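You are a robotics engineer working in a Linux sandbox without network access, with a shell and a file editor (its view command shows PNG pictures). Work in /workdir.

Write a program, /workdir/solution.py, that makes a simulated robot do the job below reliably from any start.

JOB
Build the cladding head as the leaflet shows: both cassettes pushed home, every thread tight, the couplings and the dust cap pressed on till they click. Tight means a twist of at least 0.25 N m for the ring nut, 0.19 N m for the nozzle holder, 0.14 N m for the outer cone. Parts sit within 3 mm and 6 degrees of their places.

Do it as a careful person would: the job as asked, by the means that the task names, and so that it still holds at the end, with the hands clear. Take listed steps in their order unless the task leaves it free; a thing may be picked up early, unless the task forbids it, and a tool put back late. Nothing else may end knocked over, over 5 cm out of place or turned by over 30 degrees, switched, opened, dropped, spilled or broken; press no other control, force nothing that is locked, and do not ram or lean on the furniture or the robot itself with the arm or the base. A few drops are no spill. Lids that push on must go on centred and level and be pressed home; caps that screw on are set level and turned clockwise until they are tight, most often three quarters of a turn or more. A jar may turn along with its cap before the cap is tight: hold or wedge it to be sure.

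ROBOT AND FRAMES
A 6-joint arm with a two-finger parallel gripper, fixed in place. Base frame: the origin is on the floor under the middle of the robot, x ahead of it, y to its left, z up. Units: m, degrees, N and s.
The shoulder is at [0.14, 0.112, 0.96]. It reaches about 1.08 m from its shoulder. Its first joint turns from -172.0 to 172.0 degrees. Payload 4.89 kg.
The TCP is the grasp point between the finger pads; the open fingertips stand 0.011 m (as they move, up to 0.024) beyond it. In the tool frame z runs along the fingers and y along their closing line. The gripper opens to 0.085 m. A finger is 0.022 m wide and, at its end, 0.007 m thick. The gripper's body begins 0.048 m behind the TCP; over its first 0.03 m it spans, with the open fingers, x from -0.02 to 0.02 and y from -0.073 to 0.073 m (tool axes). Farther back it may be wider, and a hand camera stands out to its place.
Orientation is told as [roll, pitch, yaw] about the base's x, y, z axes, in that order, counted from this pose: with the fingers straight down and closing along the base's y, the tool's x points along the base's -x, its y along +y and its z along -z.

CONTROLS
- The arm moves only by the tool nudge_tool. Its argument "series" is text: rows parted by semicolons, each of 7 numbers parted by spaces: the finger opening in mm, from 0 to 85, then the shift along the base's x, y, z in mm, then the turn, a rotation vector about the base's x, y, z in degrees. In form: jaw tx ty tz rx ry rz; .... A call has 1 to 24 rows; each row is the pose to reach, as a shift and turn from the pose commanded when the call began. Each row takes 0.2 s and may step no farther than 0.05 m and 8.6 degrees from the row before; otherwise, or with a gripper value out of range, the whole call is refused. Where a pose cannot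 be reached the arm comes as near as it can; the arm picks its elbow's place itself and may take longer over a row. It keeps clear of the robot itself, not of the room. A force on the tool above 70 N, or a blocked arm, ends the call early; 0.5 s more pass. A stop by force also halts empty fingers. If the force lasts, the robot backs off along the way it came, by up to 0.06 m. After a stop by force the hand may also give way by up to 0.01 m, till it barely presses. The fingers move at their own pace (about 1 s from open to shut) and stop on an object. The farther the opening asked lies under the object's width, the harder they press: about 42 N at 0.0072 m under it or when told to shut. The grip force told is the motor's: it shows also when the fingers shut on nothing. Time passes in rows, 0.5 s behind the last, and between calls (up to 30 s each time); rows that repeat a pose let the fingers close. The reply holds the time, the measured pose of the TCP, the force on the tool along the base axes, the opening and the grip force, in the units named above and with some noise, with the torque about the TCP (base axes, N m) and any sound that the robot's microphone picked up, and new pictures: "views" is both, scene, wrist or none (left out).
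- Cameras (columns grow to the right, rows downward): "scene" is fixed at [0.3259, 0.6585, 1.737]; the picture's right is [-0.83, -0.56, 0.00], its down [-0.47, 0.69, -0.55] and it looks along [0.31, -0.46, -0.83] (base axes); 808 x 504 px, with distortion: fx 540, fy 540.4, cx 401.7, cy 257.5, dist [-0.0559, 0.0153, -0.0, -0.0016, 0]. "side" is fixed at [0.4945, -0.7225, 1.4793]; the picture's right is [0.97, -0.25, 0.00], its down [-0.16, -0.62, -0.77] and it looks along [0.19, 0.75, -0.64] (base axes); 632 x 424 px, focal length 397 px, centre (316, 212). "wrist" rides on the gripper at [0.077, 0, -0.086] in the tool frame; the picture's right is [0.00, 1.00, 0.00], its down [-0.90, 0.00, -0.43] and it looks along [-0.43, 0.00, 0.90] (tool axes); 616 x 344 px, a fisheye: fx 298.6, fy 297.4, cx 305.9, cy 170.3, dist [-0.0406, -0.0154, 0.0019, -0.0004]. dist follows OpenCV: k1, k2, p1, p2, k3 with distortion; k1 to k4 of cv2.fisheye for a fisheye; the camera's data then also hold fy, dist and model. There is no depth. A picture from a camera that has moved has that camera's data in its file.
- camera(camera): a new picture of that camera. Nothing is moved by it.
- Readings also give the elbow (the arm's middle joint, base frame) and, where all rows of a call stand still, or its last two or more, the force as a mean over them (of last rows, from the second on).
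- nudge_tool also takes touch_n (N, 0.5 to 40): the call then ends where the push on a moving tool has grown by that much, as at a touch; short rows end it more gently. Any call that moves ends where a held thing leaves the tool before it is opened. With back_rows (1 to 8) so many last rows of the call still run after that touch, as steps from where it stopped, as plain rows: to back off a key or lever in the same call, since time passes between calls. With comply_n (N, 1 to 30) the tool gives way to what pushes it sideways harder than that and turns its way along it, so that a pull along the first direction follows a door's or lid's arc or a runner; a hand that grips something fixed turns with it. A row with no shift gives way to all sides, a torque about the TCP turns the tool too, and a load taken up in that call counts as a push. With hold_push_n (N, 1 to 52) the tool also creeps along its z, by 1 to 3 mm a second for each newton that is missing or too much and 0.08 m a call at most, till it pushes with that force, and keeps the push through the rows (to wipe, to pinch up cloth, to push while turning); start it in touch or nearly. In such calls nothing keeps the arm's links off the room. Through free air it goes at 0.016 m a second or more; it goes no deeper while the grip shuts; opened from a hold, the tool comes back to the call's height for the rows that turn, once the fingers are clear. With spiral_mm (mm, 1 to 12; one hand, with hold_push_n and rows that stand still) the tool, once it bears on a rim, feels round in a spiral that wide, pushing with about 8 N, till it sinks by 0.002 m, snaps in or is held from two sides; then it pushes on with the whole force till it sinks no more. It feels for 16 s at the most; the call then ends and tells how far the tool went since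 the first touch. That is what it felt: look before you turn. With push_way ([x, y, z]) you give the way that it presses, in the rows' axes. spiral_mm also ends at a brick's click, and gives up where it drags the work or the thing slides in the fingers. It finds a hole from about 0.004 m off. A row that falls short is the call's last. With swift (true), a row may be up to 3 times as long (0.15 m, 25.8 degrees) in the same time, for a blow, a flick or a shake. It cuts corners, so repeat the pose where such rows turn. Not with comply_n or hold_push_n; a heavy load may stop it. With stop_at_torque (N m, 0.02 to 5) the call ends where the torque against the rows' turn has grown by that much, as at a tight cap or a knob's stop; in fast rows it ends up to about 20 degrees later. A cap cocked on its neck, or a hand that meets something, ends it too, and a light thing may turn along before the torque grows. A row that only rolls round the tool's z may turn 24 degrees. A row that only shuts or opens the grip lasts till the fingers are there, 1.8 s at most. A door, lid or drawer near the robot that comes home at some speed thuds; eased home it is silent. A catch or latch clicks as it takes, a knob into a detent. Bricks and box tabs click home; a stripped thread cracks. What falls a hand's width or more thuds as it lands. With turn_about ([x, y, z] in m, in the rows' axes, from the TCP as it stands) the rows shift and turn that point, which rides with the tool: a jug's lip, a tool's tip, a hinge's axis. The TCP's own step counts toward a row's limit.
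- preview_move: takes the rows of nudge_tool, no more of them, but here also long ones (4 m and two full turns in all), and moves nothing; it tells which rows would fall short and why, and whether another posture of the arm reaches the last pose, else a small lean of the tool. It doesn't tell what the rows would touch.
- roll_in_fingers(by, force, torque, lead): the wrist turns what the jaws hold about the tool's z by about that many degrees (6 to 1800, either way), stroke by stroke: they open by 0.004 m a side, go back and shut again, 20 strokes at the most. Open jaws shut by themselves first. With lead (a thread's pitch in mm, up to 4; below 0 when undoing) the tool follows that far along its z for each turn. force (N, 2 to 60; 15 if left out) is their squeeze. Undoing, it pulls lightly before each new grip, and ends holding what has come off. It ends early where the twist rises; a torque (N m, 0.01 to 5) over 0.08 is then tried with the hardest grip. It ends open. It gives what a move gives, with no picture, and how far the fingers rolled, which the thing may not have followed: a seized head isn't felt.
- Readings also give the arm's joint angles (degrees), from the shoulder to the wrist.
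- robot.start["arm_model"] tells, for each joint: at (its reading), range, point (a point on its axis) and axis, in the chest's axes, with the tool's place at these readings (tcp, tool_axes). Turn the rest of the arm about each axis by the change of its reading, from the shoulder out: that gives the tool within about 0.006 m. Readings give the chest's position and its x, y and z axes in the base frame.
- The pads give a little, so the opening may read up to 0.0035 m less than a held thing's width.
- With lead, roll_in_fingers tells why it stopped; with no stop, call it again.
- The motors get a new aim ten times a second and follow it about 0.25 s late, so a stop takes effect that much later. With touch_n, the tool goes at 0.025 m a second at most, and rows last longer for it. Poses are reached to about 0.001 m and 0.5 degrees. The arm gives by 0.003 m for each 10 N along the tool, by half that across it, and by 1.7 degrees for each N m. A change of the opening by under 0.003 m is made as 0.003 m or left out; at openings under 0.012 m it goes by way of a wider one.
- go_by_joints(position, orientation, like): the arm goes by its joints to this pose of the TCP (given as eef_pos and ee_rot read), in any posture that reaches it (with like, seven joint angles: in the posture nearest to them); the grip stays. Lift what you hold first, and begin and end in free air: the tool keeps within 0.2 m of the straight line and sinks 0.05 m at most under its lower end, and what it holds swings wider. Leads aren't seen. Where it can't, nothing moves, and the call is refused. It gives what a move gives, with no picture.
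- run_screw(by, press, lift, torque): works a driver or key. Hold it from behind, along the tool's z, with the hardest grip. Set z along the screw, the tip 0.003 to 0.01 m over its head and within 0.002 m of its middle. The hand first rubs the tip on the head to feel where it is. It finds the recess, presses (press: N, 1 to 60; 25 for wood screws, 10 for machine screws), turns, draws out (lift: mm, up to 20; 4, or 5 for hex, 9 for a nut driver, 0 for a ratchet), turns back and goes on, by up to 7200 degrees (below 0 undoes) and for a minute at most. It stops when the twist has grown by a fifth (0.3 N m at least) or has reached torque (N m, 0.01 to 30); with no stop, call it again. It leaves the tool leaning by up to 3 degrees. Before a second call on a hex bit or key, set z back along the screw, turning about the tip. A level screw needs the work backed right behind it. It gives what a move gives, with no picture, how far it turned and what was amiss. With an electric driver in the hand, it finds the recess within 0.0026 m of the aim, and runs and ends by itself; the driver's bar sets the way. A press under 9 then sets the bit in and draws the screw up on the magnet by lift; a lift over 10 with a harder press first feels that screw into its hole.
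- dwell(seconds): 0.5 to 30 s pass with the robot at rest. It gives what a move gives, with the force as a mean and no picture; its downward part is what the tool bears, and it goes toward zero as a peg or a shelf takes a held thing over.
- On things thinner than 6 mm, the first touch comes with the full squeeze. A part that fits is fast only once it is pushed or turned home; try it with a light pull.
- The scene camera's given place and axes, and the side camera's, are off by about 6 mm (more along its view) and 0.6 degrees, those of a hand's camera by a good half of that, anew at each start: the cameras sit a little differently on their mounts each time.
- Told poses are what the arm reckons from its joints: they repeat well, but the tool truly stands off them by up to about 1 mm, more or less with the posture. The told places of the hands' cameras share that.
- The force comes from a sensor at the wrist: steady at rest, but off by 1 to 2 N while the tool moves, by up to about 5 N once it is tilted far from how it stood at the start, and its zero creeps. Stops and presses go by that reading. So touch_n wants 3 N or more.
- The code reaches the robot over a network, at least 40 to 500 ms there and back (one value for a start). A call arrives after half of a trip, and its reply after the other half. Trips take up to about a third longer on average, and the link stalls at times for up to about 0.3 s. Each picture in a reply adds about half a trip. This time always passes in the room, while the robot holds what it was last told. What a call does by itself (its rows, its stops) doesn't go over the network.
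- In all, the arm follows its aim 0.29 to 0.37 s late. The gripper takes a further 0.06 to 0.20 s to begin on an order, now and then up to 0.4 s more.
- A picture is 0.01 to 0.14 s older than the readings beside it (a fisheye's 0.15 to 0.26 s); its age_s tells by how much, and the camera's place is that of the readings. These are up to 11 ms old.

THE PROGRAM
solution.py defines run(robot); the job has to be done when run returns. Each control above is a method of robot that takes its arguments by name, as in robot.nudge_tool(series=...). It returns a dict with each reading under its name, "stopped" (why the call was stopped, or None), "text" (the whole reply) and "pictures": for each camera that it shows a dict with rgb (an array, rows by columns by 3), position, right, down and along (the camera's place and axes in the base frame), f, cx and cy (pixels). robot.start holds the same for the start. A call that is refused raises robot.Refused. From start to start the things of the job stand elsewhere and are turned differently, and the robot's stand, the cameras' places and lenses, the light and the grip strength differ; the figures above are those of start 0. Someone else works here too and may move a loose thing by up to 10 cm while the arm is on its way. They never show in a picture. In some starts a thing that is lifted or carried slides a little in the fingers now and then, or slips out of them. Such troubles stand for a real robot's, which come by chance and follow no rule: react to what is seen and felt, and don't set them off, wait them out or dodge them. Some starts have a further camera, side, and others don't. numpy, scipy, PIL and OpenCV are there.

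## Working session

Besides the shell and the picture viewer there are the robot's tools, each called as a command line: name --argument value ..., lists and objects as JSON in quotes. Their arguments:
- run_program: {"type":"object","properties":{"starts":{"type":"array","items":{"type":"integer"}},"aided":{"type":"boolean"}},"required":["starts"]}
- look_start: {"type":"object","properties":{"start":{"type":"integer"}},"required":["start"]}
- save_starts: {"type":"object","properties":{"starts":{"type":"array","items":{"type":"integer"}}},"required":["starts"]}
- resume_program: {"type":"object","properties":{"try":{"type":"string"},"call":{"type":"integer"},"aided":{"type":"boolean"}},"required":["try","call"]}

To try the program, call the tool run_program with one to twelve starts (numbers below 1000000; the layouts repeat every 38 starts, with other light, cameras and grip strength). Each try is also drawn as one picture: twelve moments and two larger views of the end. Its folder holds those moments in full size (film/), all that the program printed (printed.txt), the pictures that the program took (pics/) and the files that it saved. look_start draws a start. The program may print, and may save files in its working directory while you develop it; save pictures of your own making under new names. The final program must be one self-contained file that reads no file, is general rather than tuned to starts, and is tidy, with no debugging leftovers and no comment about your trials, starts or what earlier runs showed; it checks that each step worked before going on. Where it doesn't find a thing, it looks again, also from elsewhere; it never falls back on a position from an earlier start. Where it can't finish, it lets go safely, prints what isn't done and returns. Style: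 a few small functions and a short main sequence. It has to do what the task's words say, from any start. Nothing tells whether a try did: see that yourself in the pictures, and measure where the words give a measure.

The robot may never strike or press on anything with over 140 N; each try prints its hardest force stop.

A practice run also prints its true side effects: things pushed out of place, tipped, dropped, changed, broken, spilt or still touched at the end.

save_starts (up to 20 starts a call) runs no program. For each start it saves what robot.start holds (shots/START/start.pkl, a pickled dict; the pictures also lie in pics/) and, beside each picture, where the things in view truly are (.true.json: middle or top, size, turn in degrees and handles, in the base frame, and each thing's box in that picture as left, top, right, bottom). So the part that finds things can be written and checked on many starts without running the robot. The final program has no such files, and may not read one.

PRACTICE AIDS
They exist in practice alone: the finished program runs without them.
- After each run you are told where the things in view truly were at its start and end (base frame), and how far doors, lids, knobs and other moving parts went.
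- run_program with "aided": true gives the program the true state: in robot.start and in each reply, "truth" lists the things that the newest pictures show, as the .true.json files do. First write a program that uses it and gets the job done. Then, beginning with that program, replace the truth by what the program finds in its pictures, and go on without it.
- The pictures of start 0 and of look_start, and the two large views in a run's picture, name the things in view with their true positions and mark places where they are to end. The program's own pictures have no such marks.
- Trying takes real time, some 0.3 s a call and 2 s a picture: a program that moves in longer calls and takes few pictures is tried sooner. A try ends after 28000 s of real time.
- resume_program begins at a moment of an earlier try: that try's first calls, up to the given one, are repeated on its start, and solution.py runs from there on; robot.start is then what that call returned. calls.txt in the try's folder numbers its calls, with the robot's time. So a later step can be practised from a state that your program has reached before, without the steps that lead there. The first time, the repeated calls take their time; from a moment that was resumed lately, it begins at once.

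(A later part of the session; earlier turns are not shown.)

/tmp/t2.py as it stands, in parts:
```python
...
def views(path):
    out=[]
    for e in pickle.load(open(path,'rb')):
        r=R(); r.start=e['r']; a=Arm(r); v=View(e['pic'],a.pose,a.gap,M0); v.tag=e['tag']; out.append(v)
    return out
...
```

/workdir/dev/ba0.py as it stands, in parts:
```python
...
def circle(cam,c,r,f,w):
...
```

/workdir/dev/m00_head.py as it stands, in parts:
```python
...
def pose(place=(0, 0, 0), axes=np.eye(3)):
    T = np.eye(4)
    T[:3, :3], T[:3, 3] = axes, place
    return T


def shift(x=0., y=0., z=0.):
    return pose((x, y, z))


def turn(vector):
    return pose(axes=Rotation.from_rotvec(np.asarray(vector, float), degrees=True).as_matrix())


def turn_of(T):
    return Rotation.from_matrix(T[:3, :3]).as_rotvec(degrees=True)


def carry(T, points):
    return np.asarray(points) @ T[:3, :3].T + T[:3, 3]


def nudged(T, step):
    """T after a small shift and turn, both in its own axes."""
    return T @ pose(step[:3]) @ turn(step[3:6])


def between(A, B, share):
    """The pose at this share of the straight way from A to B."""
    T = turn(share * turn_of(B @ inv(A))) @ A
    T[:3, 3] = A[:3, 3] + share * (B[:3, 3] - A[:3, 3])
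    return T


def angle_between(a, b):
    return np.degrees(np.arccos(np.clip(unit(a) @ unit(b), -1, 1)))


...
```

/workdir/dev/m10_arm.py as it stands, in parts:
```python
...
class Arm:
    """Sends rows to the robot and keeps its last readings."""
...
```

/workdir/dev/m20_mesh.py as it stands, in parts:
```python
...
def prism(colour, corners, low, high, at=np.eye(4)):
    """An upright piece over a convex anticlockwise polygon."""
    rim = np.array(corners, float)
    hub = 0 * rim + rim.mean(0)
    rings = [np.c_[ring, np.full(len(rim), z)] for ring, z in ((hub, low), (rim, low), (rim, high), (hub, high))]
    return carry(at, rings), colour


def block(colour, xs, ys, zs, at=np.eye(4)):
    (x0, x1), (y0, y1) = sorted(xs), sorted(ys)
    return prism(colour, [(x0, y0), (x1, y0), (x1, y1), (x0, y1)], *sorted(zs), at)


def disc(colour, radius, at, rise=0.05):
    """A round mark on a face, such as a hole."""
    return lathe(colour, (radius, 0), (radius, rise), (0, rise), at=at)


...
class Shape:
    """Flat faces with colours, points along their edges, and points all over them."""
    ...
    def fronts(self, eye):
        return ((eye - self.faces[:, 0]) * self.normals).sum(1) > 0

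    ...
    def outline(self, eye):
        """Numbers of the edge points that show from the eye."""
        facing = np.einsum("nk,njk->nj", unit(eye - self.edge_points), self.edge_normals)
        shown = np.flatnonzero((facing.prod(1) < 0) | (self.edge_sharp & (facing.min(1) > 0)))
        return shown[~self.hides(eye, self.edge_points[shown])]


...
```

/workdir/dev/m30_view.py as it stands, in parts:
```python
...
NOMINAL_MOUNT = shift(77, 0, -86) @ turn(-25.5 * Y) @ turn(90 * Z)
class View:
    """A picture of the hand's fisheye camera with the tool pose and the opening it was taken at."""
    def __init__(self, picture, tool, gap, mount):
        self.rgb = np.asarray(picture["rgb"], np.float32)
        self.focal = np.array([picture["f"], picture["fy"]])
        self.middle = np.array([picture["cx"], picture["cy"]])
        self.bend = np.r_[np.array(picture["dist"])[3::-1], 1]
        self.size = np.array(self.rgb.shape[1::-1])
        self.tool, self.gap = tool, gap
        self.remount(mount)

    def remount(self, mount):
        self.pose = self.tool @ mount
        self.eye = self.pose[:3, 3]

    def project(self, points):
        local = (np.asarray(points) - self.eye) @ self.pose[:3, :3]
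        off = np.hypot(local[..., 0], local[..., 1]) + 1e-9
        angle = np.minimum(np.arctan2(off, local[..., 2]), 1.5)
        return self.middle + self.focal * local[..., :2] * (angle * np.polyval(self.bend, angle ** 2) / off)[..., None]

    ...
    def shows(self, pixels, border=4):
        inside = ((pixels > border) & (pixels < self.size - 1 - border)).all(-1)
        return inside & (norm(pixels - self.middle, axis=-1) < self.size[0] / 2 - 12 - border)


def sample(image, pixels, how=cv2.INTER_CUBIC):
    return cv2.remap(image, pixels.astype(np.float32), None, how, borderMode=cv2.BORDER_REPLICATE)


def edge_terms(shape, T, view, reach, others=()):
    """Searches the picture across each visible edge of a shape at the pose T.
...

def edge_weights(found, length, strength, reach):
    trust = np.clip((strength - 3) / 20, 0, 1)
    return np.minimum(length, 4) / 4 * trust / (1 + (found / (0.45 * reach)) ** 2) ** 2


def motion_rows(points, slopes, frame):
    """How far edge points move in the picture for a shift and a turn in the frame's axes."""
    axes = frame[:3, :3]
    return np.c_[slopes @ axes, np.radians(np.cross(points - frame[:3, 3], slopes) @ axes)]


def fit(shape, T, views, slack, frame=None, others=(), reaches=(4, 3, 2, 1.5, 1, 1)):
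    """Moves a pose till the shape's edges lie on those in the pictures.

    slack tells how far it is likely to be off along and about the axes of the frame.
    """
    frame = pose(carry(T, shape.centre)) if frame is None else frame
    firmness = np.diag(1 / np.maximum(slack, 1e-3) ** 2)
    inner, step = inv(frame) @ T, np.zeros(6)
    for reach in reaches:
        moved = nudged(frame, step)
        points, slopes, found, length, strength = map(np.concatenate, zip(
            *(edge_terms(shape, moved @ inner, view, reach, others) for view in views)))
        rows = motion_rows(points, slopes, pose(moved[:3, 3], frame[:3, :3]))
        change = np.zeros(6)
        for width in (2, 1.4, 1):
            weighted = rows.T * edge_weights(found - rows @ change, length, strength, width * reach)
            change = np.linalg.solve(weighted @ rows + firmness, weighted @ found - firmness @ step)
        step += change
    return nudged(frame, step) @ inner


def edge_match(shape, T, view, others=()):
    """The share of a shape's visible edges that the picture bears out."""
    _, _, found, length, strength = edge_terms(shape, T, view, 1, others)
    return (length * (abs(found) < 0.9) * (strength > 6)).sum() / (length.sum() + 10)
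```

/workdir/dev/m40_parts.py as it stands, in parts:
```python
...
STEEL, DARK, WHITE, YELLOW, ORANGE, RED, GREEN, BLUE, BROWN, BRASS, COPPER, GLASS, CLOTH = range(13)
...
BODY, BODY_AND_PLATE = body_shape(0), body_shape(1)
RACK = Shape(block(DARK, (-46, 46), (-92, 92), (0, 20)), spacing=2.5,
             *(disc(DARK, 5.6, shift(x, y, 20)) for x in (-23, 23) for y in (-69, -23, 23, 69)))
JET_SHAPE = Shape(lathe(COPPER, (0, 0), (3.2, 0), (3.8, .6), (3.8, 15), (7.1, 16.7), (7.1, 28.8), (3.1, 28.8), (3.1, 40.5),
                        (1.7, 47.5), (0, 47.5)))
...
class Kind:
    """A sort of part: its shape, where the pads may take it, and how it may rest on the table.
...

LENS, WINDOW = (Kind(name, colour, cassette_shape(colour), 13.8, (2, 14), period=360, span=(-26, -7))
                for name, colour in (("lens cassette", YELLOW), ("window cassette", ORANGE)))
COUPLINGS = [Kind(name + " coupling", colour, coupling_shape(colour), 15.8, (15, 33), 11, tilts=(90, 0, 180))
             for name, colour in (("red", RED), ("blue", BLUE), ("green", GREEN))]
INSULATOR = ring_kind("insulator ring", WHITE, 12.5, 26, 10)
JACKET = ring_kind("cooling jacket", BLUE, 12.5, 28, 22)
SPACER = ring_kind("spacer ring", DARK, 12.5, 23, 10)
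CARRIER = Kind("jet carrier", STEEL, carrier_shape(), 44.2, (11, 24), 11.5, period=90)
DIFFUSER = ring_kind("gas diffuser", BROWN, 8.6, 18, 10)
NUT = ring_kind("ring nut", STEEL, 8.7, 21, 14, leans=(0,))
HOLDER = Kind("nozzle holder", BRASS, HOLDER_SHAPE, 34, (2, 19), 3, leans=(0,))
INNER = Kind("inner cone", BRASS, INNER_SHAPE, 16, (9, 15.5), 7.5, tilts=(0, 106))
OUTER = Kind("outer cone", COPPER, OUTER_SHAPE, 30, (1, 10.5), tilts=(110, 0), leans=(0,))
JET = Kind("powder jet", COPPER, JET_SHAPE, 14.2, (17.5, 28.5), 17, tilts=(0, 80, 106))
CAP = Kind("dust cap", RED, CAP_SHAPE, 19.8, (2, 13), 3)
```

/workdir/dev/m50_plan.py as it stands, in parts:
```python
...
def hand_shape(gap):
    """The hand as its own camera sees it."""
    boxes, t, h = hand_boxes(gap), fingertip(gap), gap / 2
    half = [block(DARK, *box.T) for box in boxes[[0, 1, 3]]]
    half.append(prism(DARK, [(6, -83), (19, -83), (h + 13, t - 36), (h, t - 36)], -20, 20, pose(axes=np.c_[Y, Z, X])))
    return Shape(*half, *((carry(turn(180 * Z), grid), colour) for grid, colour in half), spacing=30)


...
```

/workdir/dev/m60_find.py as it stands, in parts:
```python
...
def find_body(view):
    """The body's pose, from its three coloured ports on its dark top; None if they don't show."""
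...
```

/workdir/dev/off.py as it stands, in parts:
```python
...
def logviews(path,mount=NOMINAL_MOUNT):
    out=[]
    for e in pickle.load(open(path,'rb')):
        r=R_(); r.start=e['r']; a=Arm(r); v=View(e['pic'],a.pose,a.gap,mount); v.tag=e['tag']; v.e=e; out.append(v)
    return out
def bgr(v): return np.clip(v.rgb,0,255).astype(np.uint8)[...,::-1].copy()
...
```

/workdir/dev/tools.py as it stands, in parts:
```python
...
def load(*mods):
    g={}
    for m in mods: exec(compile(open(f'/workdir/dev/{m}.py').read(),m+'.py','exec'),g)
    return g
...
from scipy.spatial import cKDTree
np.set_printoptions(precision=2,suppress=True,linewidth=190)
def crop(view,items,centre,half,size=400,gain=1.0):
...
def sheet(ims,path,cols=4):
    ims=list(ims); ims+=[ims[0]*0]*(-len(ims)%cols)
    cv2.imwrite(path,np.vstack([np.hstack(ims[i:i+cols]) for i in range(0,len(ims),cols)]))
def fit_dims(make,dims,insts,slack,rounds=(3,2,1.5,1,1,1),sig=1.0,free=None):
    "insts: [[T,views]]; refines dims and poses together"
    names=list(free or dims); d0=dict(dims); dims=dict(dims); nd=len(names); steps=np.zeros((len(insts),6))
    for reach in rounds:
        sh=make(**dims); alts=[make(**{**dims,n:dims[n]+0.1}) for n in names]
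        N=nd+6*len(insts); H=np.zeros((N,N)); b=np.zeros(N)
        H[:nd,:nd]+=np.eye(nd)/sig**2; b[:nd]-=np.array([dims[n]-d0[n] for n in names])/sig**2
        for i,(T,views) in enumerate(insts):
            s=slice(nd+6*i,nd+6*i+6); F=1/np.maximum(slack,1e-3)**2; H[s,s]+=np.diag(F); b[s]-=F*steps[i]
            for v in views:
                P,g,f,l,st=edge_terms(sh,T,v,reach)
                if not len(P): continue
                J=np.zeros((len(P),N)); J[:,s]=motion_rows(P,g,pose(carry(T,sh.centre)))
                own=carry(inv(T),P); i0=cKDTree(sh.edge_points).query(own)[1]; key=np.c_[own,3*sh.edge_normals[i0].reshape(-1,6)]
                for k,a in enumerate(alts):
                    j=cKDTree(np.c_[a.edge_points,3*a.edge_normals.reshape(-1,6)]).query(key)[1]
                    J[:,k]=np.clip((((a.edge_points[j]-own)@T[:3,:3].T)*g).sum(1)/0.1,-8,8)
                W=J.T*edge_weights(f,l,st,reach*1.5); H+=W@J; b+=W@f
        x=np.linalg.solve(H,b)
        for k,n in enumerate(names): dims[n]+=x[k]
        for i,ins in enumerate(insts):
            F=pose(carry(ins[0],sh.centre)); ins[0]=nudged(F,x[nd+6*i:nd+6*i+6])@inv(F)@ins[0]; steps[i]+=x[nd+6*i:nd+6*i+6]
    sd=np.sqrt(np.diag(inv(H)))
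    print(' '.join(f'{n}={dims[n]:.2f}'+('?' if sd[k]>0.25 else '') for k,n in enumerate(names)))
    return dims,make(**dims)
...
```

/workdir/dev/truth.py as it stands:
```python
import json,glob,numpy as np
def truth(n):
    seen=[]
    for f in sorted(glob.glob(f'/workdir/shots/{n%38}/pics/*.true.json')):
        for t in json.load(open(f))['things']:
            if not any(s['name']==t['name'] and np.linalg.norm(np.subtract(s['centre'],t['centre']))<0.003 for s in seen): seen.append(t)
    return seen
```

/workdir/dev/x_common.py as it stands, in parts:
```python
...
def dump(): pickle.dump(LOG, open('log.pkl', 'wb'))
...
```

View /workdir/v/a.png

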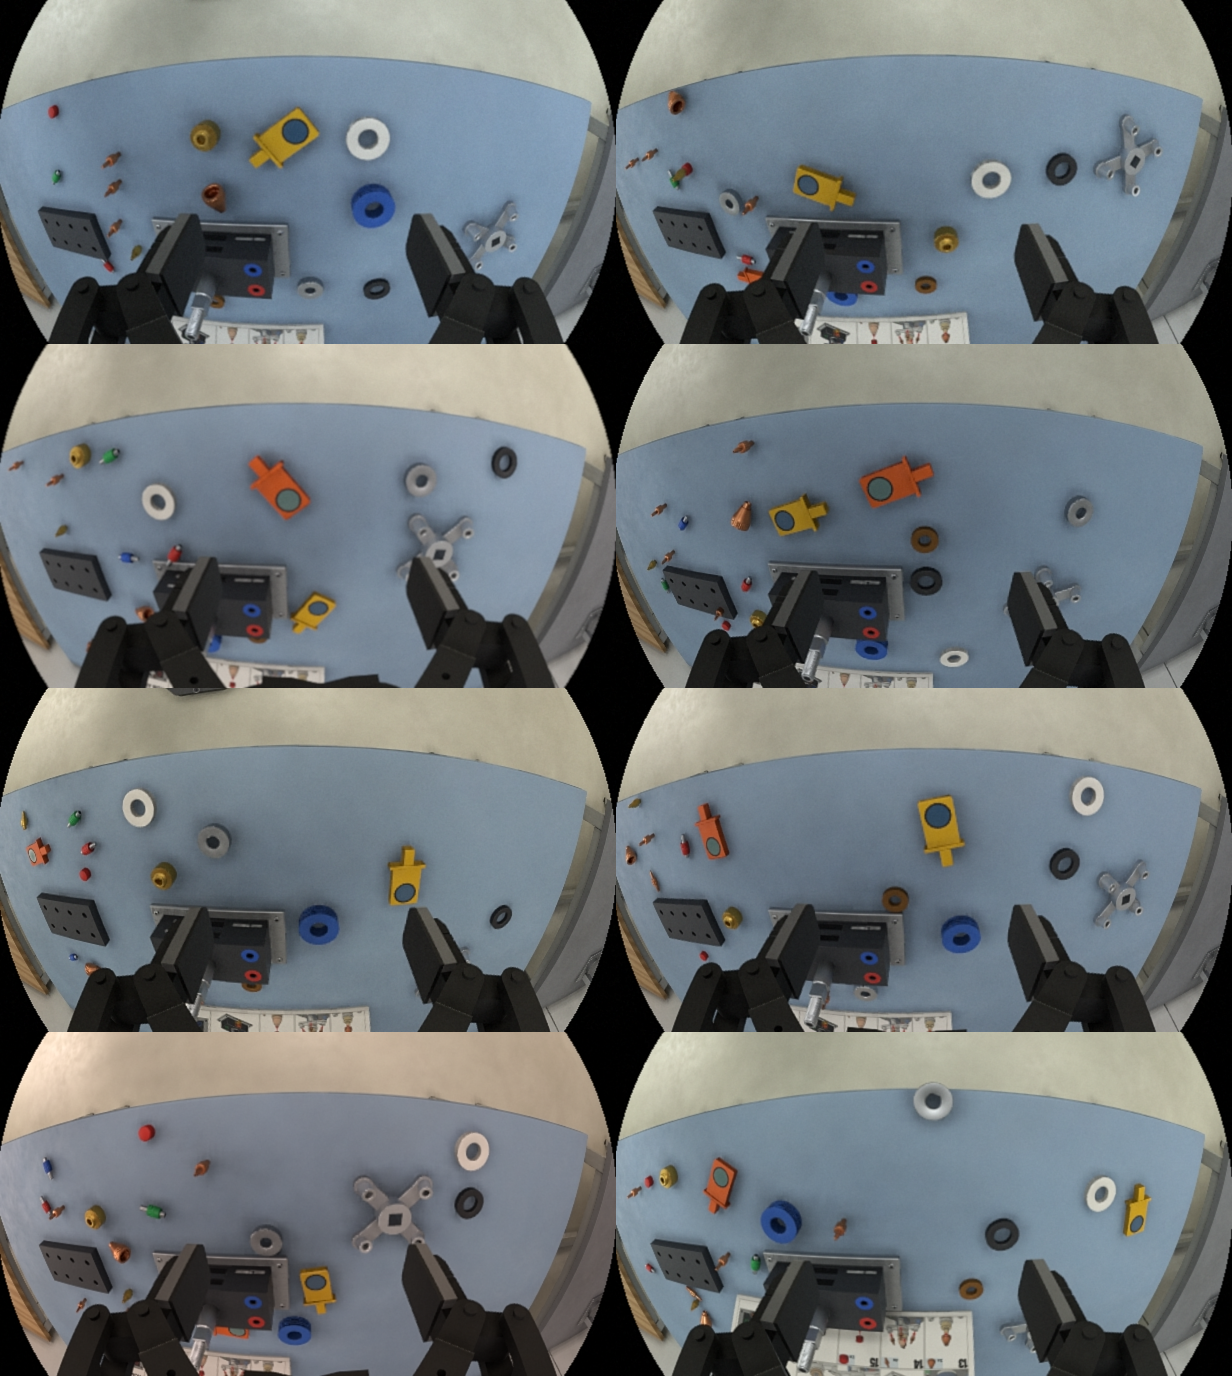

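```bash
cd /workdir/dev; cat > /tmp/t3.py <<'E'
exec(open('/workdir/dev/off.py').read())
V=logviews(f'/workdir/runs/016_start30/log.pkl'); print([v.tag for v in V])
sheet([bgr(V[i]) for i in (0,2,6,7,9,11)],'/workdir/v/a.png',2)
E
python3 /tmp/t3.py
```

```text
['search', 'survey', 'survey', 'survey', 'survey', 'survey', 'survey', 'body', 'body', 'body', 'body', 'body']
```

View /workdir/v/a.png

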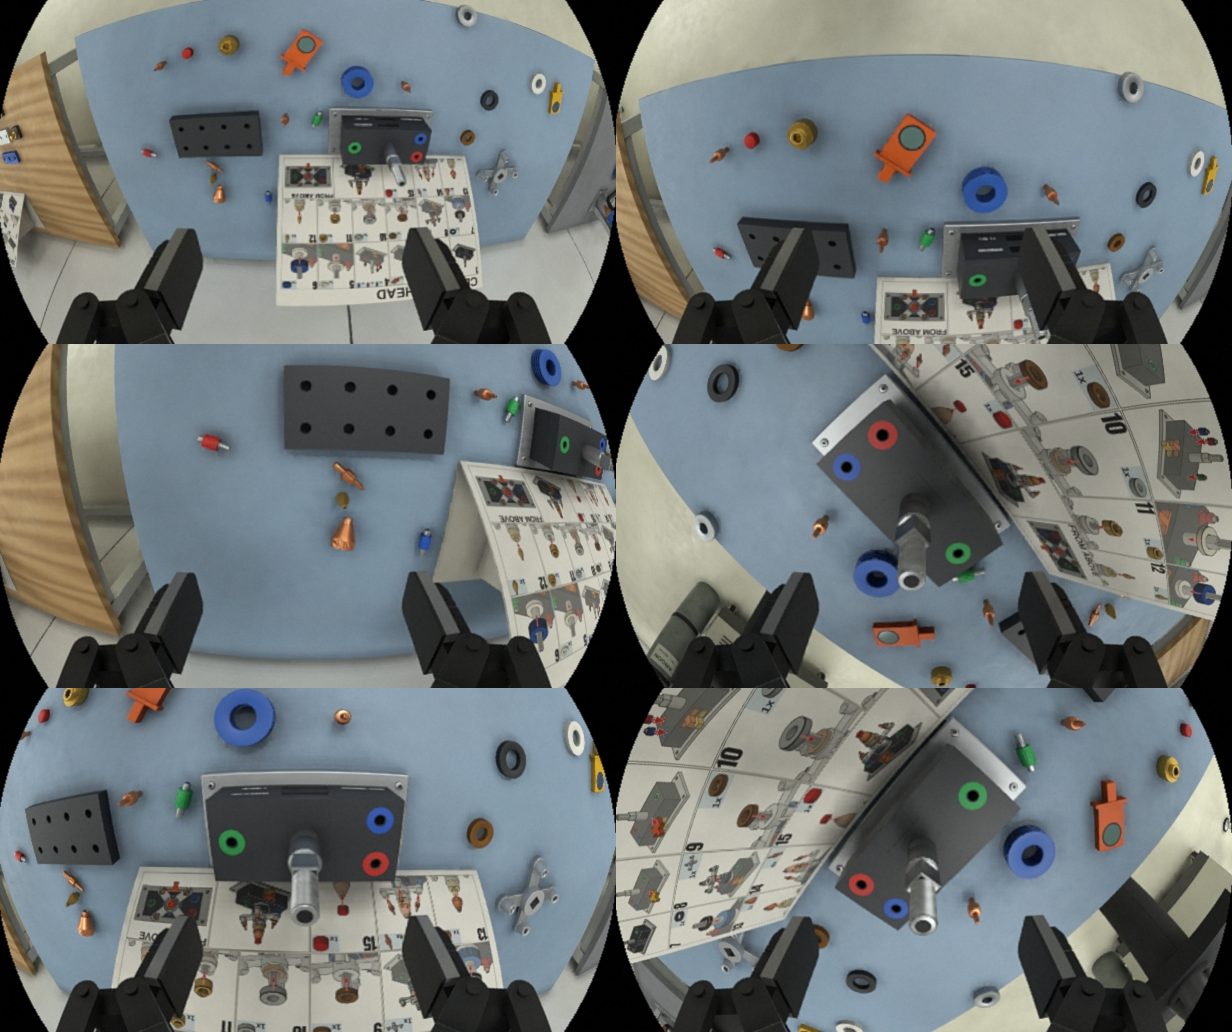

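```bash
cd /workdir/dev; cat >> m60_find.py <<'E'


def calibrate(body, views):
    """Fits the body's pose and the camera's place on the hand together, to views from several sides."""
    firmness = np.diag(1 / np.array([10, 10, .4, .03, .03, 3, 4, 4, 4, .5, .5, .5]) ** 2)
    step = np.zeros(12)
    for reach in (10, 8, 6, 4, 3, 2, 1.5, 1, 1, 0):
        place, mount, terms = nudged(body, step[:6]), nudged(NOMINAL_MOUNT, step[6:]), []
        for view in views:
            view.remount(mount)
            if reach:
                points, slopes, *rest = edge_terms(BODY_AND_PLATE if reach > 3 else BODY, place, view, reach, [view.hand])
                terms.append((np.c_[motion_rows(points, slopes, place), -motion_rows(points, slopes, view.pose)], *rest))
        if reach:
            step += robust_step(*map(np.concatenate, zip(*terms)), reach, firmness, step)
    return place, mount
E
python3 - <<'E'
s=open('m30_view.py').read()
a=s.index("        change = np.zeros(6)\n"); b=s.index("    return nudged(frame, step) @ inner")
s=s[:a]+"        step += robust_step(rows, found, length, strength, reach, firmness, step)\n"+s[b:]
a=s.index("def edge_weights"); b=s.index("def motion_rows")
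s=s[:a]+'''def robust_step(rows, found, length, strength, reach, firmness, step):
    """The change of a step that best brings the edges to where they were found, ignoring strays."""
    trust, change = np.minimum(length, 4) / 4 * np.clip((strength - 3) / 20, 0, 1), 0 * step
    for width in (0.9, 0.63, 0.45):
        weighted = rows.T * trust / (1 + ((found - rows @ change) / (width * reach)) ** 2) ** 2
        change = np.linalg.solve(weighted @ rows + firmness, weighted @ found - firmness @ step)
    return change


'''+s[b:]
s=s.replace("        self.tool, self.gap = tool, gap\n","        self.tool, self.hand = tool, (hand_shape(gap), tool)\n")
open('m30_view.py','w').write(s)
E
cat > off.py <<'E'
import pickle,sys,time,json,glob,os
for m in sorted(glob.glob('/workdir/dev/m[0-6]*.py')): exec(compile(open(m).read(),m,'exec'))
exec(open('/workdir/dev/truth.py').read())
_s=open('/workdir/dev/tools.py').read(); exec(_s[_s.index('np.set_printoptions'):_s.index('def fit_dims')])
class R_: pass
def logviews(path,mount=NOMINAL_MOUNT):
    out=[]
    for e in pickle.load(open(path,'rb')):
        r=R_(); r.start=e['r']; a=Arm(r); v=View(e['pic'],a.pose,a.gap,mount); v.tag=e['tag']; v.e=e; out.append(v)
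    return out
def bgr(v): return np.clip(v.rgb,0,255).astype(np.uint8)[...,::-1].copy()
def d6(T): return np.r_[T[:3,3],turn_of(T)]
def draw(v,items,im=None):
    im=bgr(v) if im is None else im
    for k,(sh,T) in enumerate(items):
        for x,y in v.project(carry(T,sh.edge_points[sh.outline(carry(inv(T),v.eye))])): cv2.circle(im,(int(x*4),int(y*4)),2,(0,255,0),-1,cv2.LINE_AA,2)
    return im
STARTS=(1,4,6,14,15,22,23,30)
E
cat > /tmp/t4.py <<'E'
exec(open('/workdir/dev/off.py').read())
out={}
for n in STARTS:
    V=logviews(f'/workdir/runs/016_start{n}/log.pkl'); B=[v for v in V if v.tag=='body']
    Ts=[find_body(v) for v in B]; Ts=[T for T in Ts if T is not None]; T0=between(Ts[0],Ts[-1],.5); T0[:3,3]=np.mean([T[:3,3] for T in Ts],0)
    t=time.time(); body,M=calibrate(T0,B); t=time.time()-t
    print(n,len(Ts),'body',d6(body)[[0,1,2,5]],'mount',d6(inv(NOMINAL_MOUNT)@M),'match',np.array([edge_match(BODY,body,v,[v.hand]) for v in B]),'%.1fs'%t)
    res=[d6(inv(body)@fit(BODY,body,[v],np.array([2,2,.01,.01,.01,1]),others=[v.hand]))[[0,1]] for v in B]; print('    per view',np.ravel(res))
    b2,M2=calibrate(T0,B+[v for v in V if v.tag=='survey'][1:3]); print('    with survey',d6(inv(body)@b2),d6(inv(M)@M2),'tcp',carry(M2@inv(M),[0,0,50]))
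    out[n]=(b2,M2)
pickle.dump(out,open('/workdir/dev/cal.pkl','wb'))
E
python3 /tmp/t4.py
```

```text
1 5 body [ 653.87 -371.66  740.03  -45.07] mount [ 0.45  2.81  5.06 -0.01 -0.02  0.08] match [0.75 0.95 0.81 0.88 0.72] 0.4s
    per view [-0.25 -0.13  0.17  0.12 -0.2  -0.05  0.07  0.05  0.07 -0.04]
    with survey [-0.    0.    0.    0.    0.    0.01] [-0.   -0.1  -0.04 -0.02  0.   -0.01] tcp [ 0.05  0.   49.98]
4 5 body [774.58 300.72 739.98  -0.4 ] mount [ 0.96 -2.02 -2.04 -0.09  0.23  0.04] match [0.78 0.85 0.81 0.9  0.79] 0.3s
    per view [-0.11 -0.2  -0.01  0.12 -0.01 -0.03 -0.01  0.02  0.12  0.03]
    with survey [-0.04 -0.03  0.   -0.   -0.    0.54] [-0.78 -0.15 -0.04 -0.03  0.2  -0.49] tcp [ 0.06 -0.13 49.98]
6 5 body [775.05 300.08 739.93  -0.23] mount [-3.41  1.91 -7.08  0.13 -0.14  0.08] match [0.73 0.78 0.77 0.87 0.74] 0.3s
    per view [-0.05 -0.11 -0.04  0.25 -0.07 -0.07  0.09  0.08 -0.11 -0.09]
    with survey [ 0.01 -0.    0.    0.   -0.    0.27] [-0.51  0.07  0.04  0.01  0.13 -0.24] tcp [-0.03 -0.11 50.02]
14 5 body [774.68 250.15 739.97  -0.22] mount [ 2.79 -4.36 -5.75 -0.    0.19  0.  ] match [0.72 0.88 0.82 0.9  0.75] 0.4s
    per view [ 0.02 -0.73 -0.11 -0.02  0.03  0.05 -0.08  0.06  0.21  0.2 ]
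    with survey [-0.04 -0.02  0.    0.   -0.    0.31] [-0.54 -0.26 -0.1  -0.06  0.13 -0.28] tcp [ 0.13 -0.09 49.94]
15 5 body [675.27 249.83 739.98  -0.14] mount [-1.1  -0.26 -2.57  0.19  0.12  0.06] match [0.76 0.91 0.81 0.85 0.82] 0.4s
    per view [ 0.15 -0.17 -0.2   0.06  0.05  0.03  0.03  0.13  0.02  0.01]
    with survey [-0.   -0.01  0.    0.   -0.    0.11] [-0.22 -0.04 -0.01 -0.01  0.05 -0.1 ] tcp [ 0.02 -0.05 50.  ]
22 5 body [825.13 299.82 739.98   0.14] mount [ 3.92  0.49 -3.24 -0.    0.15  0.01] match [0.8  0.94 0.8  0.78 0.74] 0.4s
    per view [-0.17 -0.03  0.04  0.02 -0.14  0.02  0.07  0.21  0.15 -0.19]
    with survey [ 0.01  0.    0.   -0.   -0.   -0.11] [ 0.25 -0.28 -0.07 -0.07 -0.06  0.09] tcp [ 0.13  0.06 49.97]
23 5 body [775.   300.42 739.99   0.14] mount [ 0.03  2.8  -1.    0.07  0.11  0.02] match [0.75 0.88 0.82 0.87 0.72] 0.3s
    per view [ 0.01  0.04  0.15  0.03 -0.08 -0.21 -0.03  0.08 -0.04  0.03]
    with survey [-0.    0.   -0.   -0.   -0.    0.05] [ 0.07 -0.05 -0.02 -0.01 -0.01 -0.05] tcp [ 0.03  0.04 49.98]
30 5 body [774.41 150.33 740.04   0.44] mount [ 1.34 -1.66  4.32  0.39  0.23  0.08] match [0.76 0.84 0.79 0.85 0.79] 0.3s
    per view [-0.1  -0.14  0.04  0.05 -0.1  -0.    0.03  0.21  0.15 -0.04]
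    with survey [-0.    0.03  0.    0.   -0.   -0.3 ] [ 0.49 -0.16 -0.04 -0.04 -0.12  0.26] tcp [ 0.07  0.11 49.97]
```

```bash
cd /workdir/dev; cat > /tmp/t5.py <<'E'
exec(open('/workdir/dev/off.py').read())
cal={}
KINDS=[LENS,WINDOW,*COUPLINGS,INSULATOR,JACKET,SPACER,CARRIER,DIFFUSER,NUT,INNER,JET]
def render(shape,T,v):
    eye=carry(inv(T),v.eye); f=np.flatnonzero(shape.fronts(eye)); f=f[np.argsort(-norm(shape.faces[f]-eye,axis=2).min(1))]
    im=np.full(v.rgb.shape[:2],255,np.uint8)
    for q,c in zip(np.round(v.project(carry(T,shape.faces[f]))*8).astype(np.int32),shape.colours[f]): cv2.fillConvexPoly(im,q,int(c),shift=3)
    return im
S={}; ims=[]
for n in STARTS:
    V=logviews(f'/workdir/runs/016_start{n}/log.pkl'); B=[v for v in V if v.tag=='body']
    Ts=[find_body(v) for v in B]; T0=between(Ts[0],Ts[-1],.5); T0[:3,3]=np.mean([T[:3,3] for T in Ts],0)
    body,M=calibrate(T0,V[-11:] if V[-11].tag!='search' else V[-10:]); cal[n]=(body,M)
    for v in V: v.remount(M)
    g=carry(body,np.stack([*np.meshgrid(np.arange(-250,100,10.),np.arange(-500,500,10.)),np.zeros((100,35))],-1))
    tc=[]
    for v in V:
        px=v.project(g); ok=v.shows(px); c=sample(v.rgb,px)[ok]; c=c[c[:,2]>1.1*c[:,0]]; tc.append(np.median(c,0))
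    print(n,d6(body)[[0,1,2,5]],'table',np.median(tc,0),'G per view',np.array(tc)[:,1].round(), 'B/R',(np.array(tc)[:,2]/np.array(tc)[:,0]).round(2))
pickle.dump(cal,open('/workdir/dev/cal.pkl','wb'))
E
python3 /tmp/t5.py
```

```text
1 [ 653.87 -371.66  740.03  -45.05] table [108.4  128.1  148.58] G per view [124. 127. 140. 128. 130. 130. 117. 128. 120. 134. 133. 122.] B/R [1.39 1.4  1.38 1.38 1.39 1.38 1.37 1.36 1.36 1.37 1.37 1.37]
4 [774.55 300.68 739.98   0.04] table [111.1  130.35 146.8 ] G per view [136. 130. 124. 132. 119. 120. 129. 119. 135. 147. 134.] B/R [1.33 1.33 1.33 1.32 1.34 1.32 1.3  1.31 1.31 1.31 1.3 ]
6 [775.04 300.08 739.94   0.02] table [126.9  141.27 156.15] G per view [148. 137. 144. 134. 136. 144. 134. 132. 141. 145. 155.] B/R [1.24 1.24 1.24 1.25 1.25 1.24 1.22 1.23 1.23 1.23 1.22]
14 [774.64 250.12 739.97   0.06] table [106.77 124.58 140.57] G per view [125. 134. 135. 117. 114. 120. 129. 121. 121. 133. 142.] B/R [1.32 1.32 1.31 1.32 1.33 1.31 1.28 1.29 1.31 1.3  1.29]
15 [675.27 249.82 739.99  -0.03] table [114.03 128.63 138.95] G per view [128. 128. 128. 129. 127. 133. 126. 129. 134. 126. 141. 143.] B/R [1.22 1.22 1.22 1.22 1.23 1.21 1.21 1.2  1.21 1.21 1.21 1.2 ]
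22 [825.14 299.81 739.98   0.01] table [117.22 132.98 147.66] G per view [139. 135. 128. 126. 132. 136. 144. 124. 147. 133. 123.] B/R [1.26 1.27 1.27 1.27 1.27 1.27 1.23 1.24 1.25 1.26 1.26]
23 [774.99 300.4  739.99   0.04] table [121.48 125.9  136.36] G per view [138. 131. 122. 122. 118. 117. 130. 126. 125. 130. 137.] B/R [1.15 1.14 1.15 1.14 1.15 1.14 1.12 1.12 1.14 1.13 1.13]
30 [774.42 150.34 740.04   0.04] table [121.41 140.83 155.1 ] G per view [138. 141. 140. 138. 138. 145. 131. 137. 151. 149. 153. 148.] B/R [1.28 1.28 1.28 1.27 1.29 1.27 1.29 1.25 1.26 1.27 1.26 1.26]
```

```bash
cd /workdir/dev; cat >> off.py <<'E'
NAMES='STEEL DARK WHITE YELLOW ORANGE RED GREEN BLUE BROWN BRASS COPPER GLASS CLOTH'.split()
def load_start(n):
    body,M=pickle.load(open('/workdir/dev/cal.pkl','rb'))[n]
    return body,logviews(f'/workdir/runs/016_start{n}/log.pkl',M)
def render_full(shape,T,v):
    eye=carry(inv(T),v.eye); f=np.flatnonzero(shape.fronts(eye)); f=f[np.argsort(-norm(shape.faces[f].mean(1)-eye,axis=1))]
    im=np.full(v.rgb.shape[:2],255,np.uint8)
    for q,c in zip(np.round(v.project(carry(T,shape.faces[f]))*8).astype(np.int32),shape.colours[f]): cv2.fillConvexPoly(im,q,int(c),shift=3)
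    return im
E
cat > /tmp/t6.py <<'E'
exec(open('/workdir/dev/off.py').read())
KINDS=[LENS,WINDOW,*COUPLINGS,INSULATOR,JACKET,SPACER,CARRIER,DIFFUSER,NUT,INNER,JET]
S={}; ims=[]
for n in STARTS:
    body,V=load_start(n); V=[v for v in V if v.tag!='search']
    g=carry(body,np.stack([*np.meshgrid(np.arange(-250,100,10.),np.arange(-500,500,10.)),np.zeros((100,35))],-1))
    for v in V:
        px=v.project(g); c=sample(v.rgb,px)[v.shows(px)]; c=c[c[:,2]>1.05*c[:,0]]; v.tc=np.median(c,0); v.free=cv2.dilate((render_full(*v.hand,v)<255).astype(np.uint8)|(render_full(BODY_AND_PLATE,body,v)<255),np.ones((7,7)))==0
        S.setdefault('table',[]).append(c[::20]/v.tc)
    for t in truth(n):
        k=[k for k in KINDS if k.name==t['name']][0]; c=1000*np.array(t['centre'])
        if t['tilt']>45 and k not in COUPLINGS: continue
        best=[]
        for dy in ((0,90,180,270) if k.period==360 or k in COUPLINGS else (0,)):
            R=turn((t['yaw']+dy)*Z)@k.rests[0]; T=shift(*(c-carry(R,k.shape.centre))[:2])@R
            W=[v for v in V if v.shows(v.project(c),25) and v.free[tuple(v.project(c).astype(int)[::-1])]]; W=sorted(W,key=lambda v:norm(v.eye-c))[:3]
            if not W: continue
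            T=fit(k.shape,T,W,np.array([2,2,.1,.01,.01,3])); best.append((np.mean([edge_match(k.shape,T,v) for v in W]),T,W))
        if not best: continue
        m,T,W=max(best,key=lambda b:b[0])
        if m<.55: continue
        for v in W:
            im=render_full(k.shape,T,v)
            for col in set(k.shape.colours):
                mk=cv2.erode((im==col).astype(np.uint8),np.ones((3,3)))&v.free
                S.setdefault(NAMES[col]+' '+k.name,[]).append(v.rgb[mk>0]/v.tc)
    for v in V:
        if v.tag=='body':
            im=render_full(BODY_AND_PLATE,body,v); h=cv2.dilate((render_full(*v.hand,v)<255).astype(np.uint8),np.ones((7,7)))==0
            for col in (DARK,STEEL): S.setdefault(NAMES[col]+' body',[]).append((v.rgb[(cv2.erode((im==col).astype(np.uint8),np.ones((3,3)))&h)>0]/v.tc)[::10])
pickle.dump(S,open('/tmp/S.pkl','wb'))
for k in sorted(S):
    P=np.concatenate(S[k])
    if len(P)<20: continue
    L=np.log(P+.06); F=np.c_[L[:,0]-L[:,1],L[:,2]-L[:,1],L.mean(1)]
    q=np.percentile(F,[5,50,95],axis=0); print('%-26s %5d'%(k,len(P)),'r',q[:,0],'b',q[:,1],'l',q[:,2])
E
python3 /tmp/t6.py
```

```text
BLUE blue coupling          2841 r [-0.44 -0.32 -0.18] b [0.4  0.52 0.58] l [-0.99 -0.54 -0.26]
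BLUE cooling jacket        42360 r [-0.4  -0.29 -0.12] b [0.3  0.43 0.5 ] l [-1.38 -0.5  -0.16]
BRASS inner cone            2179 r [0.13 0.22 0.33] b [-0.76 -0.61 -0.29] l [-0.78 -0.58 -0.29]
BROWN gas diffuser         14095 r [0.31 0.46 0.5 ] b [-0.71 -0.62 -0.31] l [-1.2  -0.69 -0.53]
CLOTH jet carrier            429 r [-0.01  0.04  0.11] b [-0.1  -0.03  0.01] l [-1.26 -0.85 -0.55]
COPPER powder jet          11703 r [0.28 0.47 0.66] b [-0.51 -0.34 -0.14] l [-0.86 -0.54  0.01]
DARK body                  48685 r [-0.01  0.1   0.13] b [-0.11 -0.07 -0.03] l [-1.03 -0.75 -0.37]
DARK spacer ring           13429 r [-0.04  0.09  0.13] b [-0.1  -0.07  0.04] l [-1.46 -0.88 -0.55]
GLASS lens cassette         3372 r [-0.28 -0.12  0.21] b [-0.39  0.08  0.15] l [-0.79 -0.5   0.67]
GLASS window cassette       2856 r [-0.1  -0.04  0.43] b [-0.29 -0.15 -0.12] l [-0.85 -0.31 -0.13]
GREEN green coupling        3150 r [-0.92 -0.74 -0.5 ] b [-0.7  -0.62 -0.44] l [-1.08 -0.52 -0.27]
ORANGE window cassette     30752 r [-0.04  0.83  0.93] b [-0.82 -0.6  -0.14] l [-1.1  -0.42 -0.13]
RED red coupling            3480 r [0.82 1.13 1.32] b [-0.2  -0.14 -0.05] l [-1.1  -0.55 -0.29]
STEEL blue coupling         1114 r [-0.    0.09  0.12] b [-0.1  -0.06  0.02] l [-0.74 -0.17  0.3 ]
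STEEL body                 22683 r [0.06 0.11 0.13] b [-0.12 -0.09 -0.04] l [-0.97 -0.06  0.41]
STEEL green coupling        1182 r [-0.01  0.08  0.12] b [-0.13 -0.08 -0.01] l [-0.69 -0.1   0.35]
STEEL jet carrier          48885 r [0.02 0.1  0.13] b [-0.12 -0.09 -0.01] l [-0.49 -0.04  0.31]
STEEL red coupling          1201 r [0.02 0.11 0.21] b [-0.11 -0.08 -0.  ] l [-0.59 -0.04  0.41]
STEEL ring nut             19510 r [-0.01  0.11  0.13] b [-0.11 -0.09  0.02] l [-0.73  0.02  0.63]
WHITE insulator ring       19134 r [0.1  0.14 0.15] b [-0.16 -0.15 -0.1 ] l [-0.24  0.44  0.52]
YELLOW lens cassette       33181 r [-0.12  0.35  0.38] b [-1.41 -0.99  0.08] l [-0.92 -0.14  0.11]
table                       8215 r [-0.02  0.    0.09] b [-0.08 -0.    0.02] l [-1.    0.06  0.19]
```

```bash
cd /workdir/dev; python3 - <<'E'
s=open('m40_parts.py').read()
s=s.replace('''RACK = Shape(block(DARK, (-46, 46), (-92, 92), (0, 20)), spacing=2.5,
             *(disc(DARK, 5.6, shift(x, y, 20)) for x in (-23, 23) for y in (-69, -23, 23, 69)))
''','''RACK_SHAPE = Shape(block(DARK, (-46, 46), (-92, 92), (0, 20)), spacing=2.5,
                   *(disc(DARK, 5.6, shift(x, y, 20)) for x in (-23, 23) for y in (-69, -23, 23, 69)))
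LEAFLET = Shape(prism(WHITE, [(0, 0), (150, 0), (150, 260)], -212, 212, turn(90 * X)), spacing=4)
''')
s=s.replace('''LENS, WINDOW =''','''RACK = Kind("rack", DARK, RACK_SHAPE, 92, (2, 19), period=180)
LENS, WINDOW =''')
open('m40_parts.py','w').write(s)
E
cat > m65_table.py <<'E'


# ---------------------------------------------------------------- finding things on the table

# Log red/green, log blue/green, least and greatest log brightness, all against the table top.
LOOKS = {STEEL: (.11, -.09, -.6, .65), DARK: (.09, -.07, -1.9, -.6), WHITE: (.14, -.15, -.1, .7),
         YELLOW: (.35, -1, -1.1, .3), ORANGE: (.83, -.6, -1.1, .2), RED: (1.13, -.14, -1.2, .1),
         GREEN: (-.74, -.62, -1.2, .1), BLUE: (-.31, .46, -1.5, 0), BROWN: (.46, -.62, -1.3, -.45),
         BRASS: (.24, -.62, -1, .5), COPPER: (.47, -.34, -1, .5), CLOTH: (0, 0, -.6, .4)}
Sighting = namedtuple("Sighting", "score kind pose")


def table_colour(body, views):
    """The colour of the table top round the body."""
    around = carry(body, [(x, y, 0) for x in range(-220, 0, 10) for y in range(-400, 400, 10)])
    return np.median(np.concatenate([sample(view.rgb, view.project(around)[None])[0, view.shows(view.project(around))]
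                                     for view in views]), axis=0)


def tints(view, cloth):
    """For each colour, a picture that tells from 0 to 1 how well each pixel fits it."""
    def features(gain):
        red, green, blue = np.log(cv2.GaussianBlur(view.rgb, (0, 0), .6) / np.float32(cloth * gain) + .06).T
        return ((red - green) + 1j * (blue - green)).T, (red + green + blue).T / 3

    chroma, light = features(1)
    chroma, light = features(np.exp(np.median(np.r_[light[(abs(chroma) < .04) & (abs(light) < .5)], .06]) - .06))
    found = {}
    for colour, (red, blue, darkest, brightest) in LOOKS.items():
        hue = complex(red, blue)
        off = (chroma - hue) * np.exp(-1j * np.angle(hue))
        along = .09 if colour == DARK else max(.04, .36 * abs(hue))
        across = .09 if colour == DARK else .035 + .1 * abs(hue)
        shade = np.maximum(darkest - light, light - brightest).clip(0) / .2
        found[colour] = (np.clip(2 - np.hypot(off.real / along, off.imag / across), 0, 1) * (1 - shade).clip(0)).astype("f")
    return found


def paint(shape, T, view, corner, size, zoom=1):
    """The colours (-1 for none) that a shape shows in a window of the picture."""
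    eye = carry(inv(T), view.eye)
    front = np.flatnonzero(shape.fronts(eye))
    front = front[np.argsort(-norm(shape.faces[front].mean(1) - eye, axis=1))]
    quads = ((view.project(carry(T, shape.faces[front])) - corner + .5) * zoom - .5) * 8
    image = np.full(np.flip(size) * zoom, -1, np.int8)
    for quad, colour in zip(quads.astype(np.int32), shape.colours[front].tolist()):
        cv2.fillConvexPoly(image, quad, colour, shift=3)
    return image


def uncovered(view, things):
    """1 for the pixels that show none of these things, else 0."""
    rows, columns = np.indices(view.rgb.shape[:2])
    free = view.shows(np.dstack([columns, rows]), 1)
    for shape, T in things:
        free &= paint(shape, T, view, (0, 0), view.size) < 0
    return cv2.erode(free.astype("f"), np.ones((5, 5)))


def look_up(image, view, points):
    pixels = view.project(points)
    return sample(image, pixels.reshape(-1, pixels.shape[-2], 2), cv2.INTER_LINEAR).reshape(pixels.shape[:-1])


def find_leaflet(body, views):
    """The pose of the leaflet that leans behind the body: table outside its rim, and none inside."""
    def rim(inset):
        flat = [(y, inset) for y in range(-200, 201, 20)] + [(s * (210 - inset), h) for s in (1, -1) for h in range(20, 160, 20)]
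        return np.array([(h / 2 if h > 0 else h, y, max(0, .87 * h), 1) for y, h in flat])

    T, free = body @ shift(160), [uncovered(view, [view.hand, (BODY_AND_PLATE, body)]) for view in views]
    for step, counts in ((12, (11, 8, 6)), (5, (3, 3, 3)), (2, (3, 3, 3))):
        trials = np.array([T @ shift(step * x, step * y) @ turn(step * a / 4 * Z)
                           for x, y, a in itertools.product(*(range(-n, n + 1) for n in counts))])
        inner, outer = (np.swapaxes(trials @ rim(s * (step + 1)).T, 1, 2)[..., :3] for s in (1, -1))
        contrast = sum((look_up(mask * (view.tints[CLOTH] - .5), view, outer)
                        - look_up(mask * (view.tints[CLOTH] - .5), view, inner)).sum(1) for view, mask in zip(views, free))
        T = trials[np.argmax(contrast)]
    return T


class Lookout:
    """Finds parts in a set of views, with what stands in front of the table masked out."""

    def __init__(self, views, screens, greys):
        self.views = views
        self.clear = [uncovered(view, [view.hand, *screens]) for view in views]
        self.clear_of_grey = [mask * uncovered(view, greys) for view, mask in zip(views, self.clear)]

    def masks(self, colour):
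        return self.clear_of_grey if colour in (STEEL, DARK, WHITE) else self.clear

    def chart(self, colour, grid):
        """How well the colour fits at each point of a grid, in the views that show it best."""
        total, weights = 0, 1e-3
        for view, mask in zip(self.views, self.masks(colour)):
            weight = look_up(mask, view, grid) * (300 / norm(grid - view.eye, axis=-1)) ** 4
            total, weights = total + weight * look_up(view.tints[colour], view, grid), weights + weight
        return (total / weights).astype("f")

    def best_views(self, kind, place):
        ball = place + min(kind.shape.radius, 40) * .7 * np.r_[np.eye(3), -np.eye(3)][None]
        merits = [look_up(mask, view, ball).mean() * (300 / norm(place - view.eye)) ** 2
                  for view, mask in zip(self.views, self.masks(kind.colour))]
        return [n for n in np.argsort(merits)[::-1][:3] if merits[n] > .15 * max(merits)]

    def likeness(self, kind, T, numbers, slides=np.zeros((1, 3))):
        """Overlap, from 0 to 1, of a part's colours with those in the pictures, for each slide of its pose."""
        shared, union, centre = 0, .1, carry(T, kind.shape.centre)
        for n in numbers:
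            view, mask = self.views[n], self.masks(kind.colour)[n]
            moves = view.project(centre + slides) - view.project(centre)
            margin = int(abs(moves).max()) + 2
            outline = view.project(carry(T, kind.shape.faces[::3, 0]))
            corner = np.floor(outline.min(0)).astype(int) - 7
            size = np.ceil(outline.max(0)).astype(int) + 8 - corner
            colours = paint(kind.shape, T, view, corner, size, 3)
            layers = {c: cv2.resize((colours == c).astype("f"), tuple(size), interpolation=cv2.INTER_AREA)
                      for c in set(kind.shape.colours) - {GLASS, CLOTH}}
            whole = sum(layers.values())
            around = cv2.dilate(whole, np.ones((9, 9))) - whole
            window = np.dstack(np.meshgrid(*(np.arange(c - margin, c + s + margin) for c, s in zip(corner, size))))
            seen = sample(mask, window, cv2.INTER_NEAREST)

            def overlap(image, layer):
                sums = cv2.matchTemplate(image, layer, cv2.TM_CCORR) / (whole.sum() + 1)
                return sample(sums, (moves + margin)[None], cv2.INTER_LINEAR)[0]

            fits = {c: seen * sample(view.tints[c], window, cv2.INTER_NEAREST) for c in layers}
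            shared = shared + sum(overlap(fits[c], layers[c]) for c in layers)
            union = union + overlap(seen, whole) + overlap(fits[kind.colour], around)
        return shared / union

    def sighting(self, kind, place):
        """The resting pose near a place that fits the pictures best."""
        numbers, trials = self.best_views(kind, place), []
        slides = np.array([(x, y, 0) for x in range(-14, 15) for y in range(-14, 15)]) * max(1, kind.shape.radius / 40)
        for rest in kind.rests if numbers else ():
            for heading in range(0, kind.period or (360 if abs(rest[2, 2]) < .9 else 1), 15):
                T = turn(heading * Z) @ rest
                T = pose((place - carry(T, kind.shape.centre)) * (1, 1, 0)) @ T
                scores = self.likeness(kind, T, numbers, slides)
                trials.append(Sighting(scores.max(), kind, pose(slides[np.argmax(scores)]) @ T))
        return max(trials, key=lambda trial: trial.score, default=Sighting(0, kind, None))

    def sightings(self, kind, grid, on_table, count):
        """The places in a grid that look most like the part."""
        chart, size = self.chart(kind.colour, grid) * on_table, kind.shape.radius / norm(grid[0, 1] - grid[0, 0])
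        blobs = cv2.GaussianBlur(chart, (0, 0), .5 * size) - cv2.GaussianBlur(chart, (0, 0), 1.2 * size)
        peaks = (blobs == cv2.dilate(blobs, np.ones((5, 5)))) & (blobs > .015)
        return [self.sighting(kind, place) for place in grid[peaks][np.argsort(-blobs[peaks])[:count]]]
E
cat > /tmp/t7.py <<'E'
exec(open('/workdir/dev/off.py').read())
KINDS=[LENS,WINDOW,*COUPLINGS,INSULATOR,JACKET,SPACER,CARRIER,DIFFUSER,NUT,HOLDER,INNER,OUTER,JET,CAP]
for n in map(int,sys.argv[1:]):
    body,V=load_start(n); t0=time.time()
    cloth=table_colour(body,V)
    for v in V: v.tints=tints(v,cloth)
    t1=time.time(); leaf=find_leaflet(body,V); t2=time.time()
    grid=carry(body,np.dstack([*np.meshgrid(np.arange(-340,340,2.5),np.arange(-660,660,2.5)),np.full((528,272),10.)]))
    L=Lookout(V,[(BODY,body),(LEAFLET,leaf)],[(BODY_AND_PLATE,body)]); ch=L.chart(CLOTH,grid)
    _,lab,st,_=cv2.connectedComponentsWithStats((ch>.5).astype(np.uint8)); big=1+np.argmax(st[1:,4])
    on=cv2.dilate(cv2.fillConvexPoly(np.zeros(ch.shape,'f'),cv2.convexHull(cv2.findNonZero((lab==big).astype(np.uint8))),1),np.ones((15,15)))
    rack=max(L.sightings(RACK,grid,on,2),key=lambda s:s.score); rp=fit(RACK.shape,rack.pose,[V[i] for i in L.best_views(RACK,rack.pose[:3,3])],np.array([5,5,.1,.01,.01,8]))
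    L=Lookout(V,[(BODY,body),(LEAFLET,leaf)],[(BODY_AND_PLATE,body),(RACK.shape,rp)]); t3=time.time()
    print(n,'leaf',d6(inv(body)@leaf)[[0,1,5]],'rack %.2f'%rack.score,d6(inv(body)@rp)[[0,1,5]])
    for k in KINDS:
        S=sorted(L.sightings(k,grid,on,9 if k.colour==COPPER else 4),key=lambda s:-s.score); tr=[1000*np.array(t['centre']) for t in truth(n) if t['name']==k.name]
        print('  %-16s'%k.name,' '.join('%.2f%s/%d'%(s.score,'' if not tr else '*' if min(norm((carry(s.pose,k.shape.centre)-c)[:2]) for c in tr)<8 else '',angle_between(s.pose[:3,2],Z)) for s in S if s.score>.15))
    print('  times %.1f %.1f %.1f %.1f'%(t1-t0,t2-t1,t3-t2,time.time()-t3))
E
python3 /tmp/t7.py 1 30
```

```text
1 leaf [202.89 -45.64   3.  ] rack 0.77 [   0.25 -330.43 -179.92]
  lens cassette    0.62*/0 0.32/0
  window cassette  0.70*/0 0.29/0
  red coupling     0.67*/89 0.52/89
  blue coupling    0.54*/89 0.38/89
  green coupling   0.63*/89
  insulator ring   0.80*/0 0.48/0 0.42/0 0.36/0
  cooling jacket   0.85*/0
  spacer ring      0.71*/0 0.37/0
  jet carrier      0.63*/0 0.49/0 0.48/0 0.21/0
  gas diffuser     0.79*/0 0.16/0
  ring nut         0.73*/0 0.49/0 0.47/0 0.44/0
  nozzle holder    0.79/0 0.29/0 0.28/0 0.23/0
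  inner cone       0.73*/0 0.54/105 0.51/0 0.41/105
  outer cone       0.85/109 0.30/0 0.29/109 0.29/0 0.28/0 0.26/109
  powder jet       0.74*/0 0.73*/0 0.73*/0 0.70*/0 0.54/105 0.30/80 0.16/105
  dust cap         0.80/0 0.64/0
  times 0.6 0.5 1.6 9.5
30 leaf [56.91  3.   -0.75] rack 0.75 [  -0.09 -330.07    0.03]
  lens cassette    0.68*/0 0.33/0
  window cassette  0.63*/0 0.25/0
  red coupling     0.68*/89 0.51/89 0.18/89
  blue coupling    0.44*/89 0.41/89
  green coupling   0.70*/89
  insulator ring   0.60/0 0.52/0 0.47/0 0.39/0
  cooling jacket   0.77*/0 0.16/0
  spacer ring      0.76*/0 0.55/0 0.43/0 0.41/0
  jet carrier      0.63*/0 0.44/0 0.40/0 0.39/0
  gas diffuser     0.74*/0 0.28/0 0.21/0
  ring nut         0.71*/0 0.49/0 0.46/0 0.45/0
  nozzle holder    0.78/0 0.24/0 0.22/0 0.21/0
  inner cone       0.69*/0 0.62/105 0.61/105 0.49/105
  outer cone       0.78/109 0.45/109 0.43/109 0.39/109 0.28/109 0.28/0 0.27/109 0.26/0 0.24/0
  powder jet       0.74*/0 0.73*/0 0.71*/80 0.67*/0 0.60/105 0.55/105 0.45/105 0.33/80 0.32/80
  dust cap         0.81/0 0.67/0
  times 0.6 0.5 1.2 8.1
```

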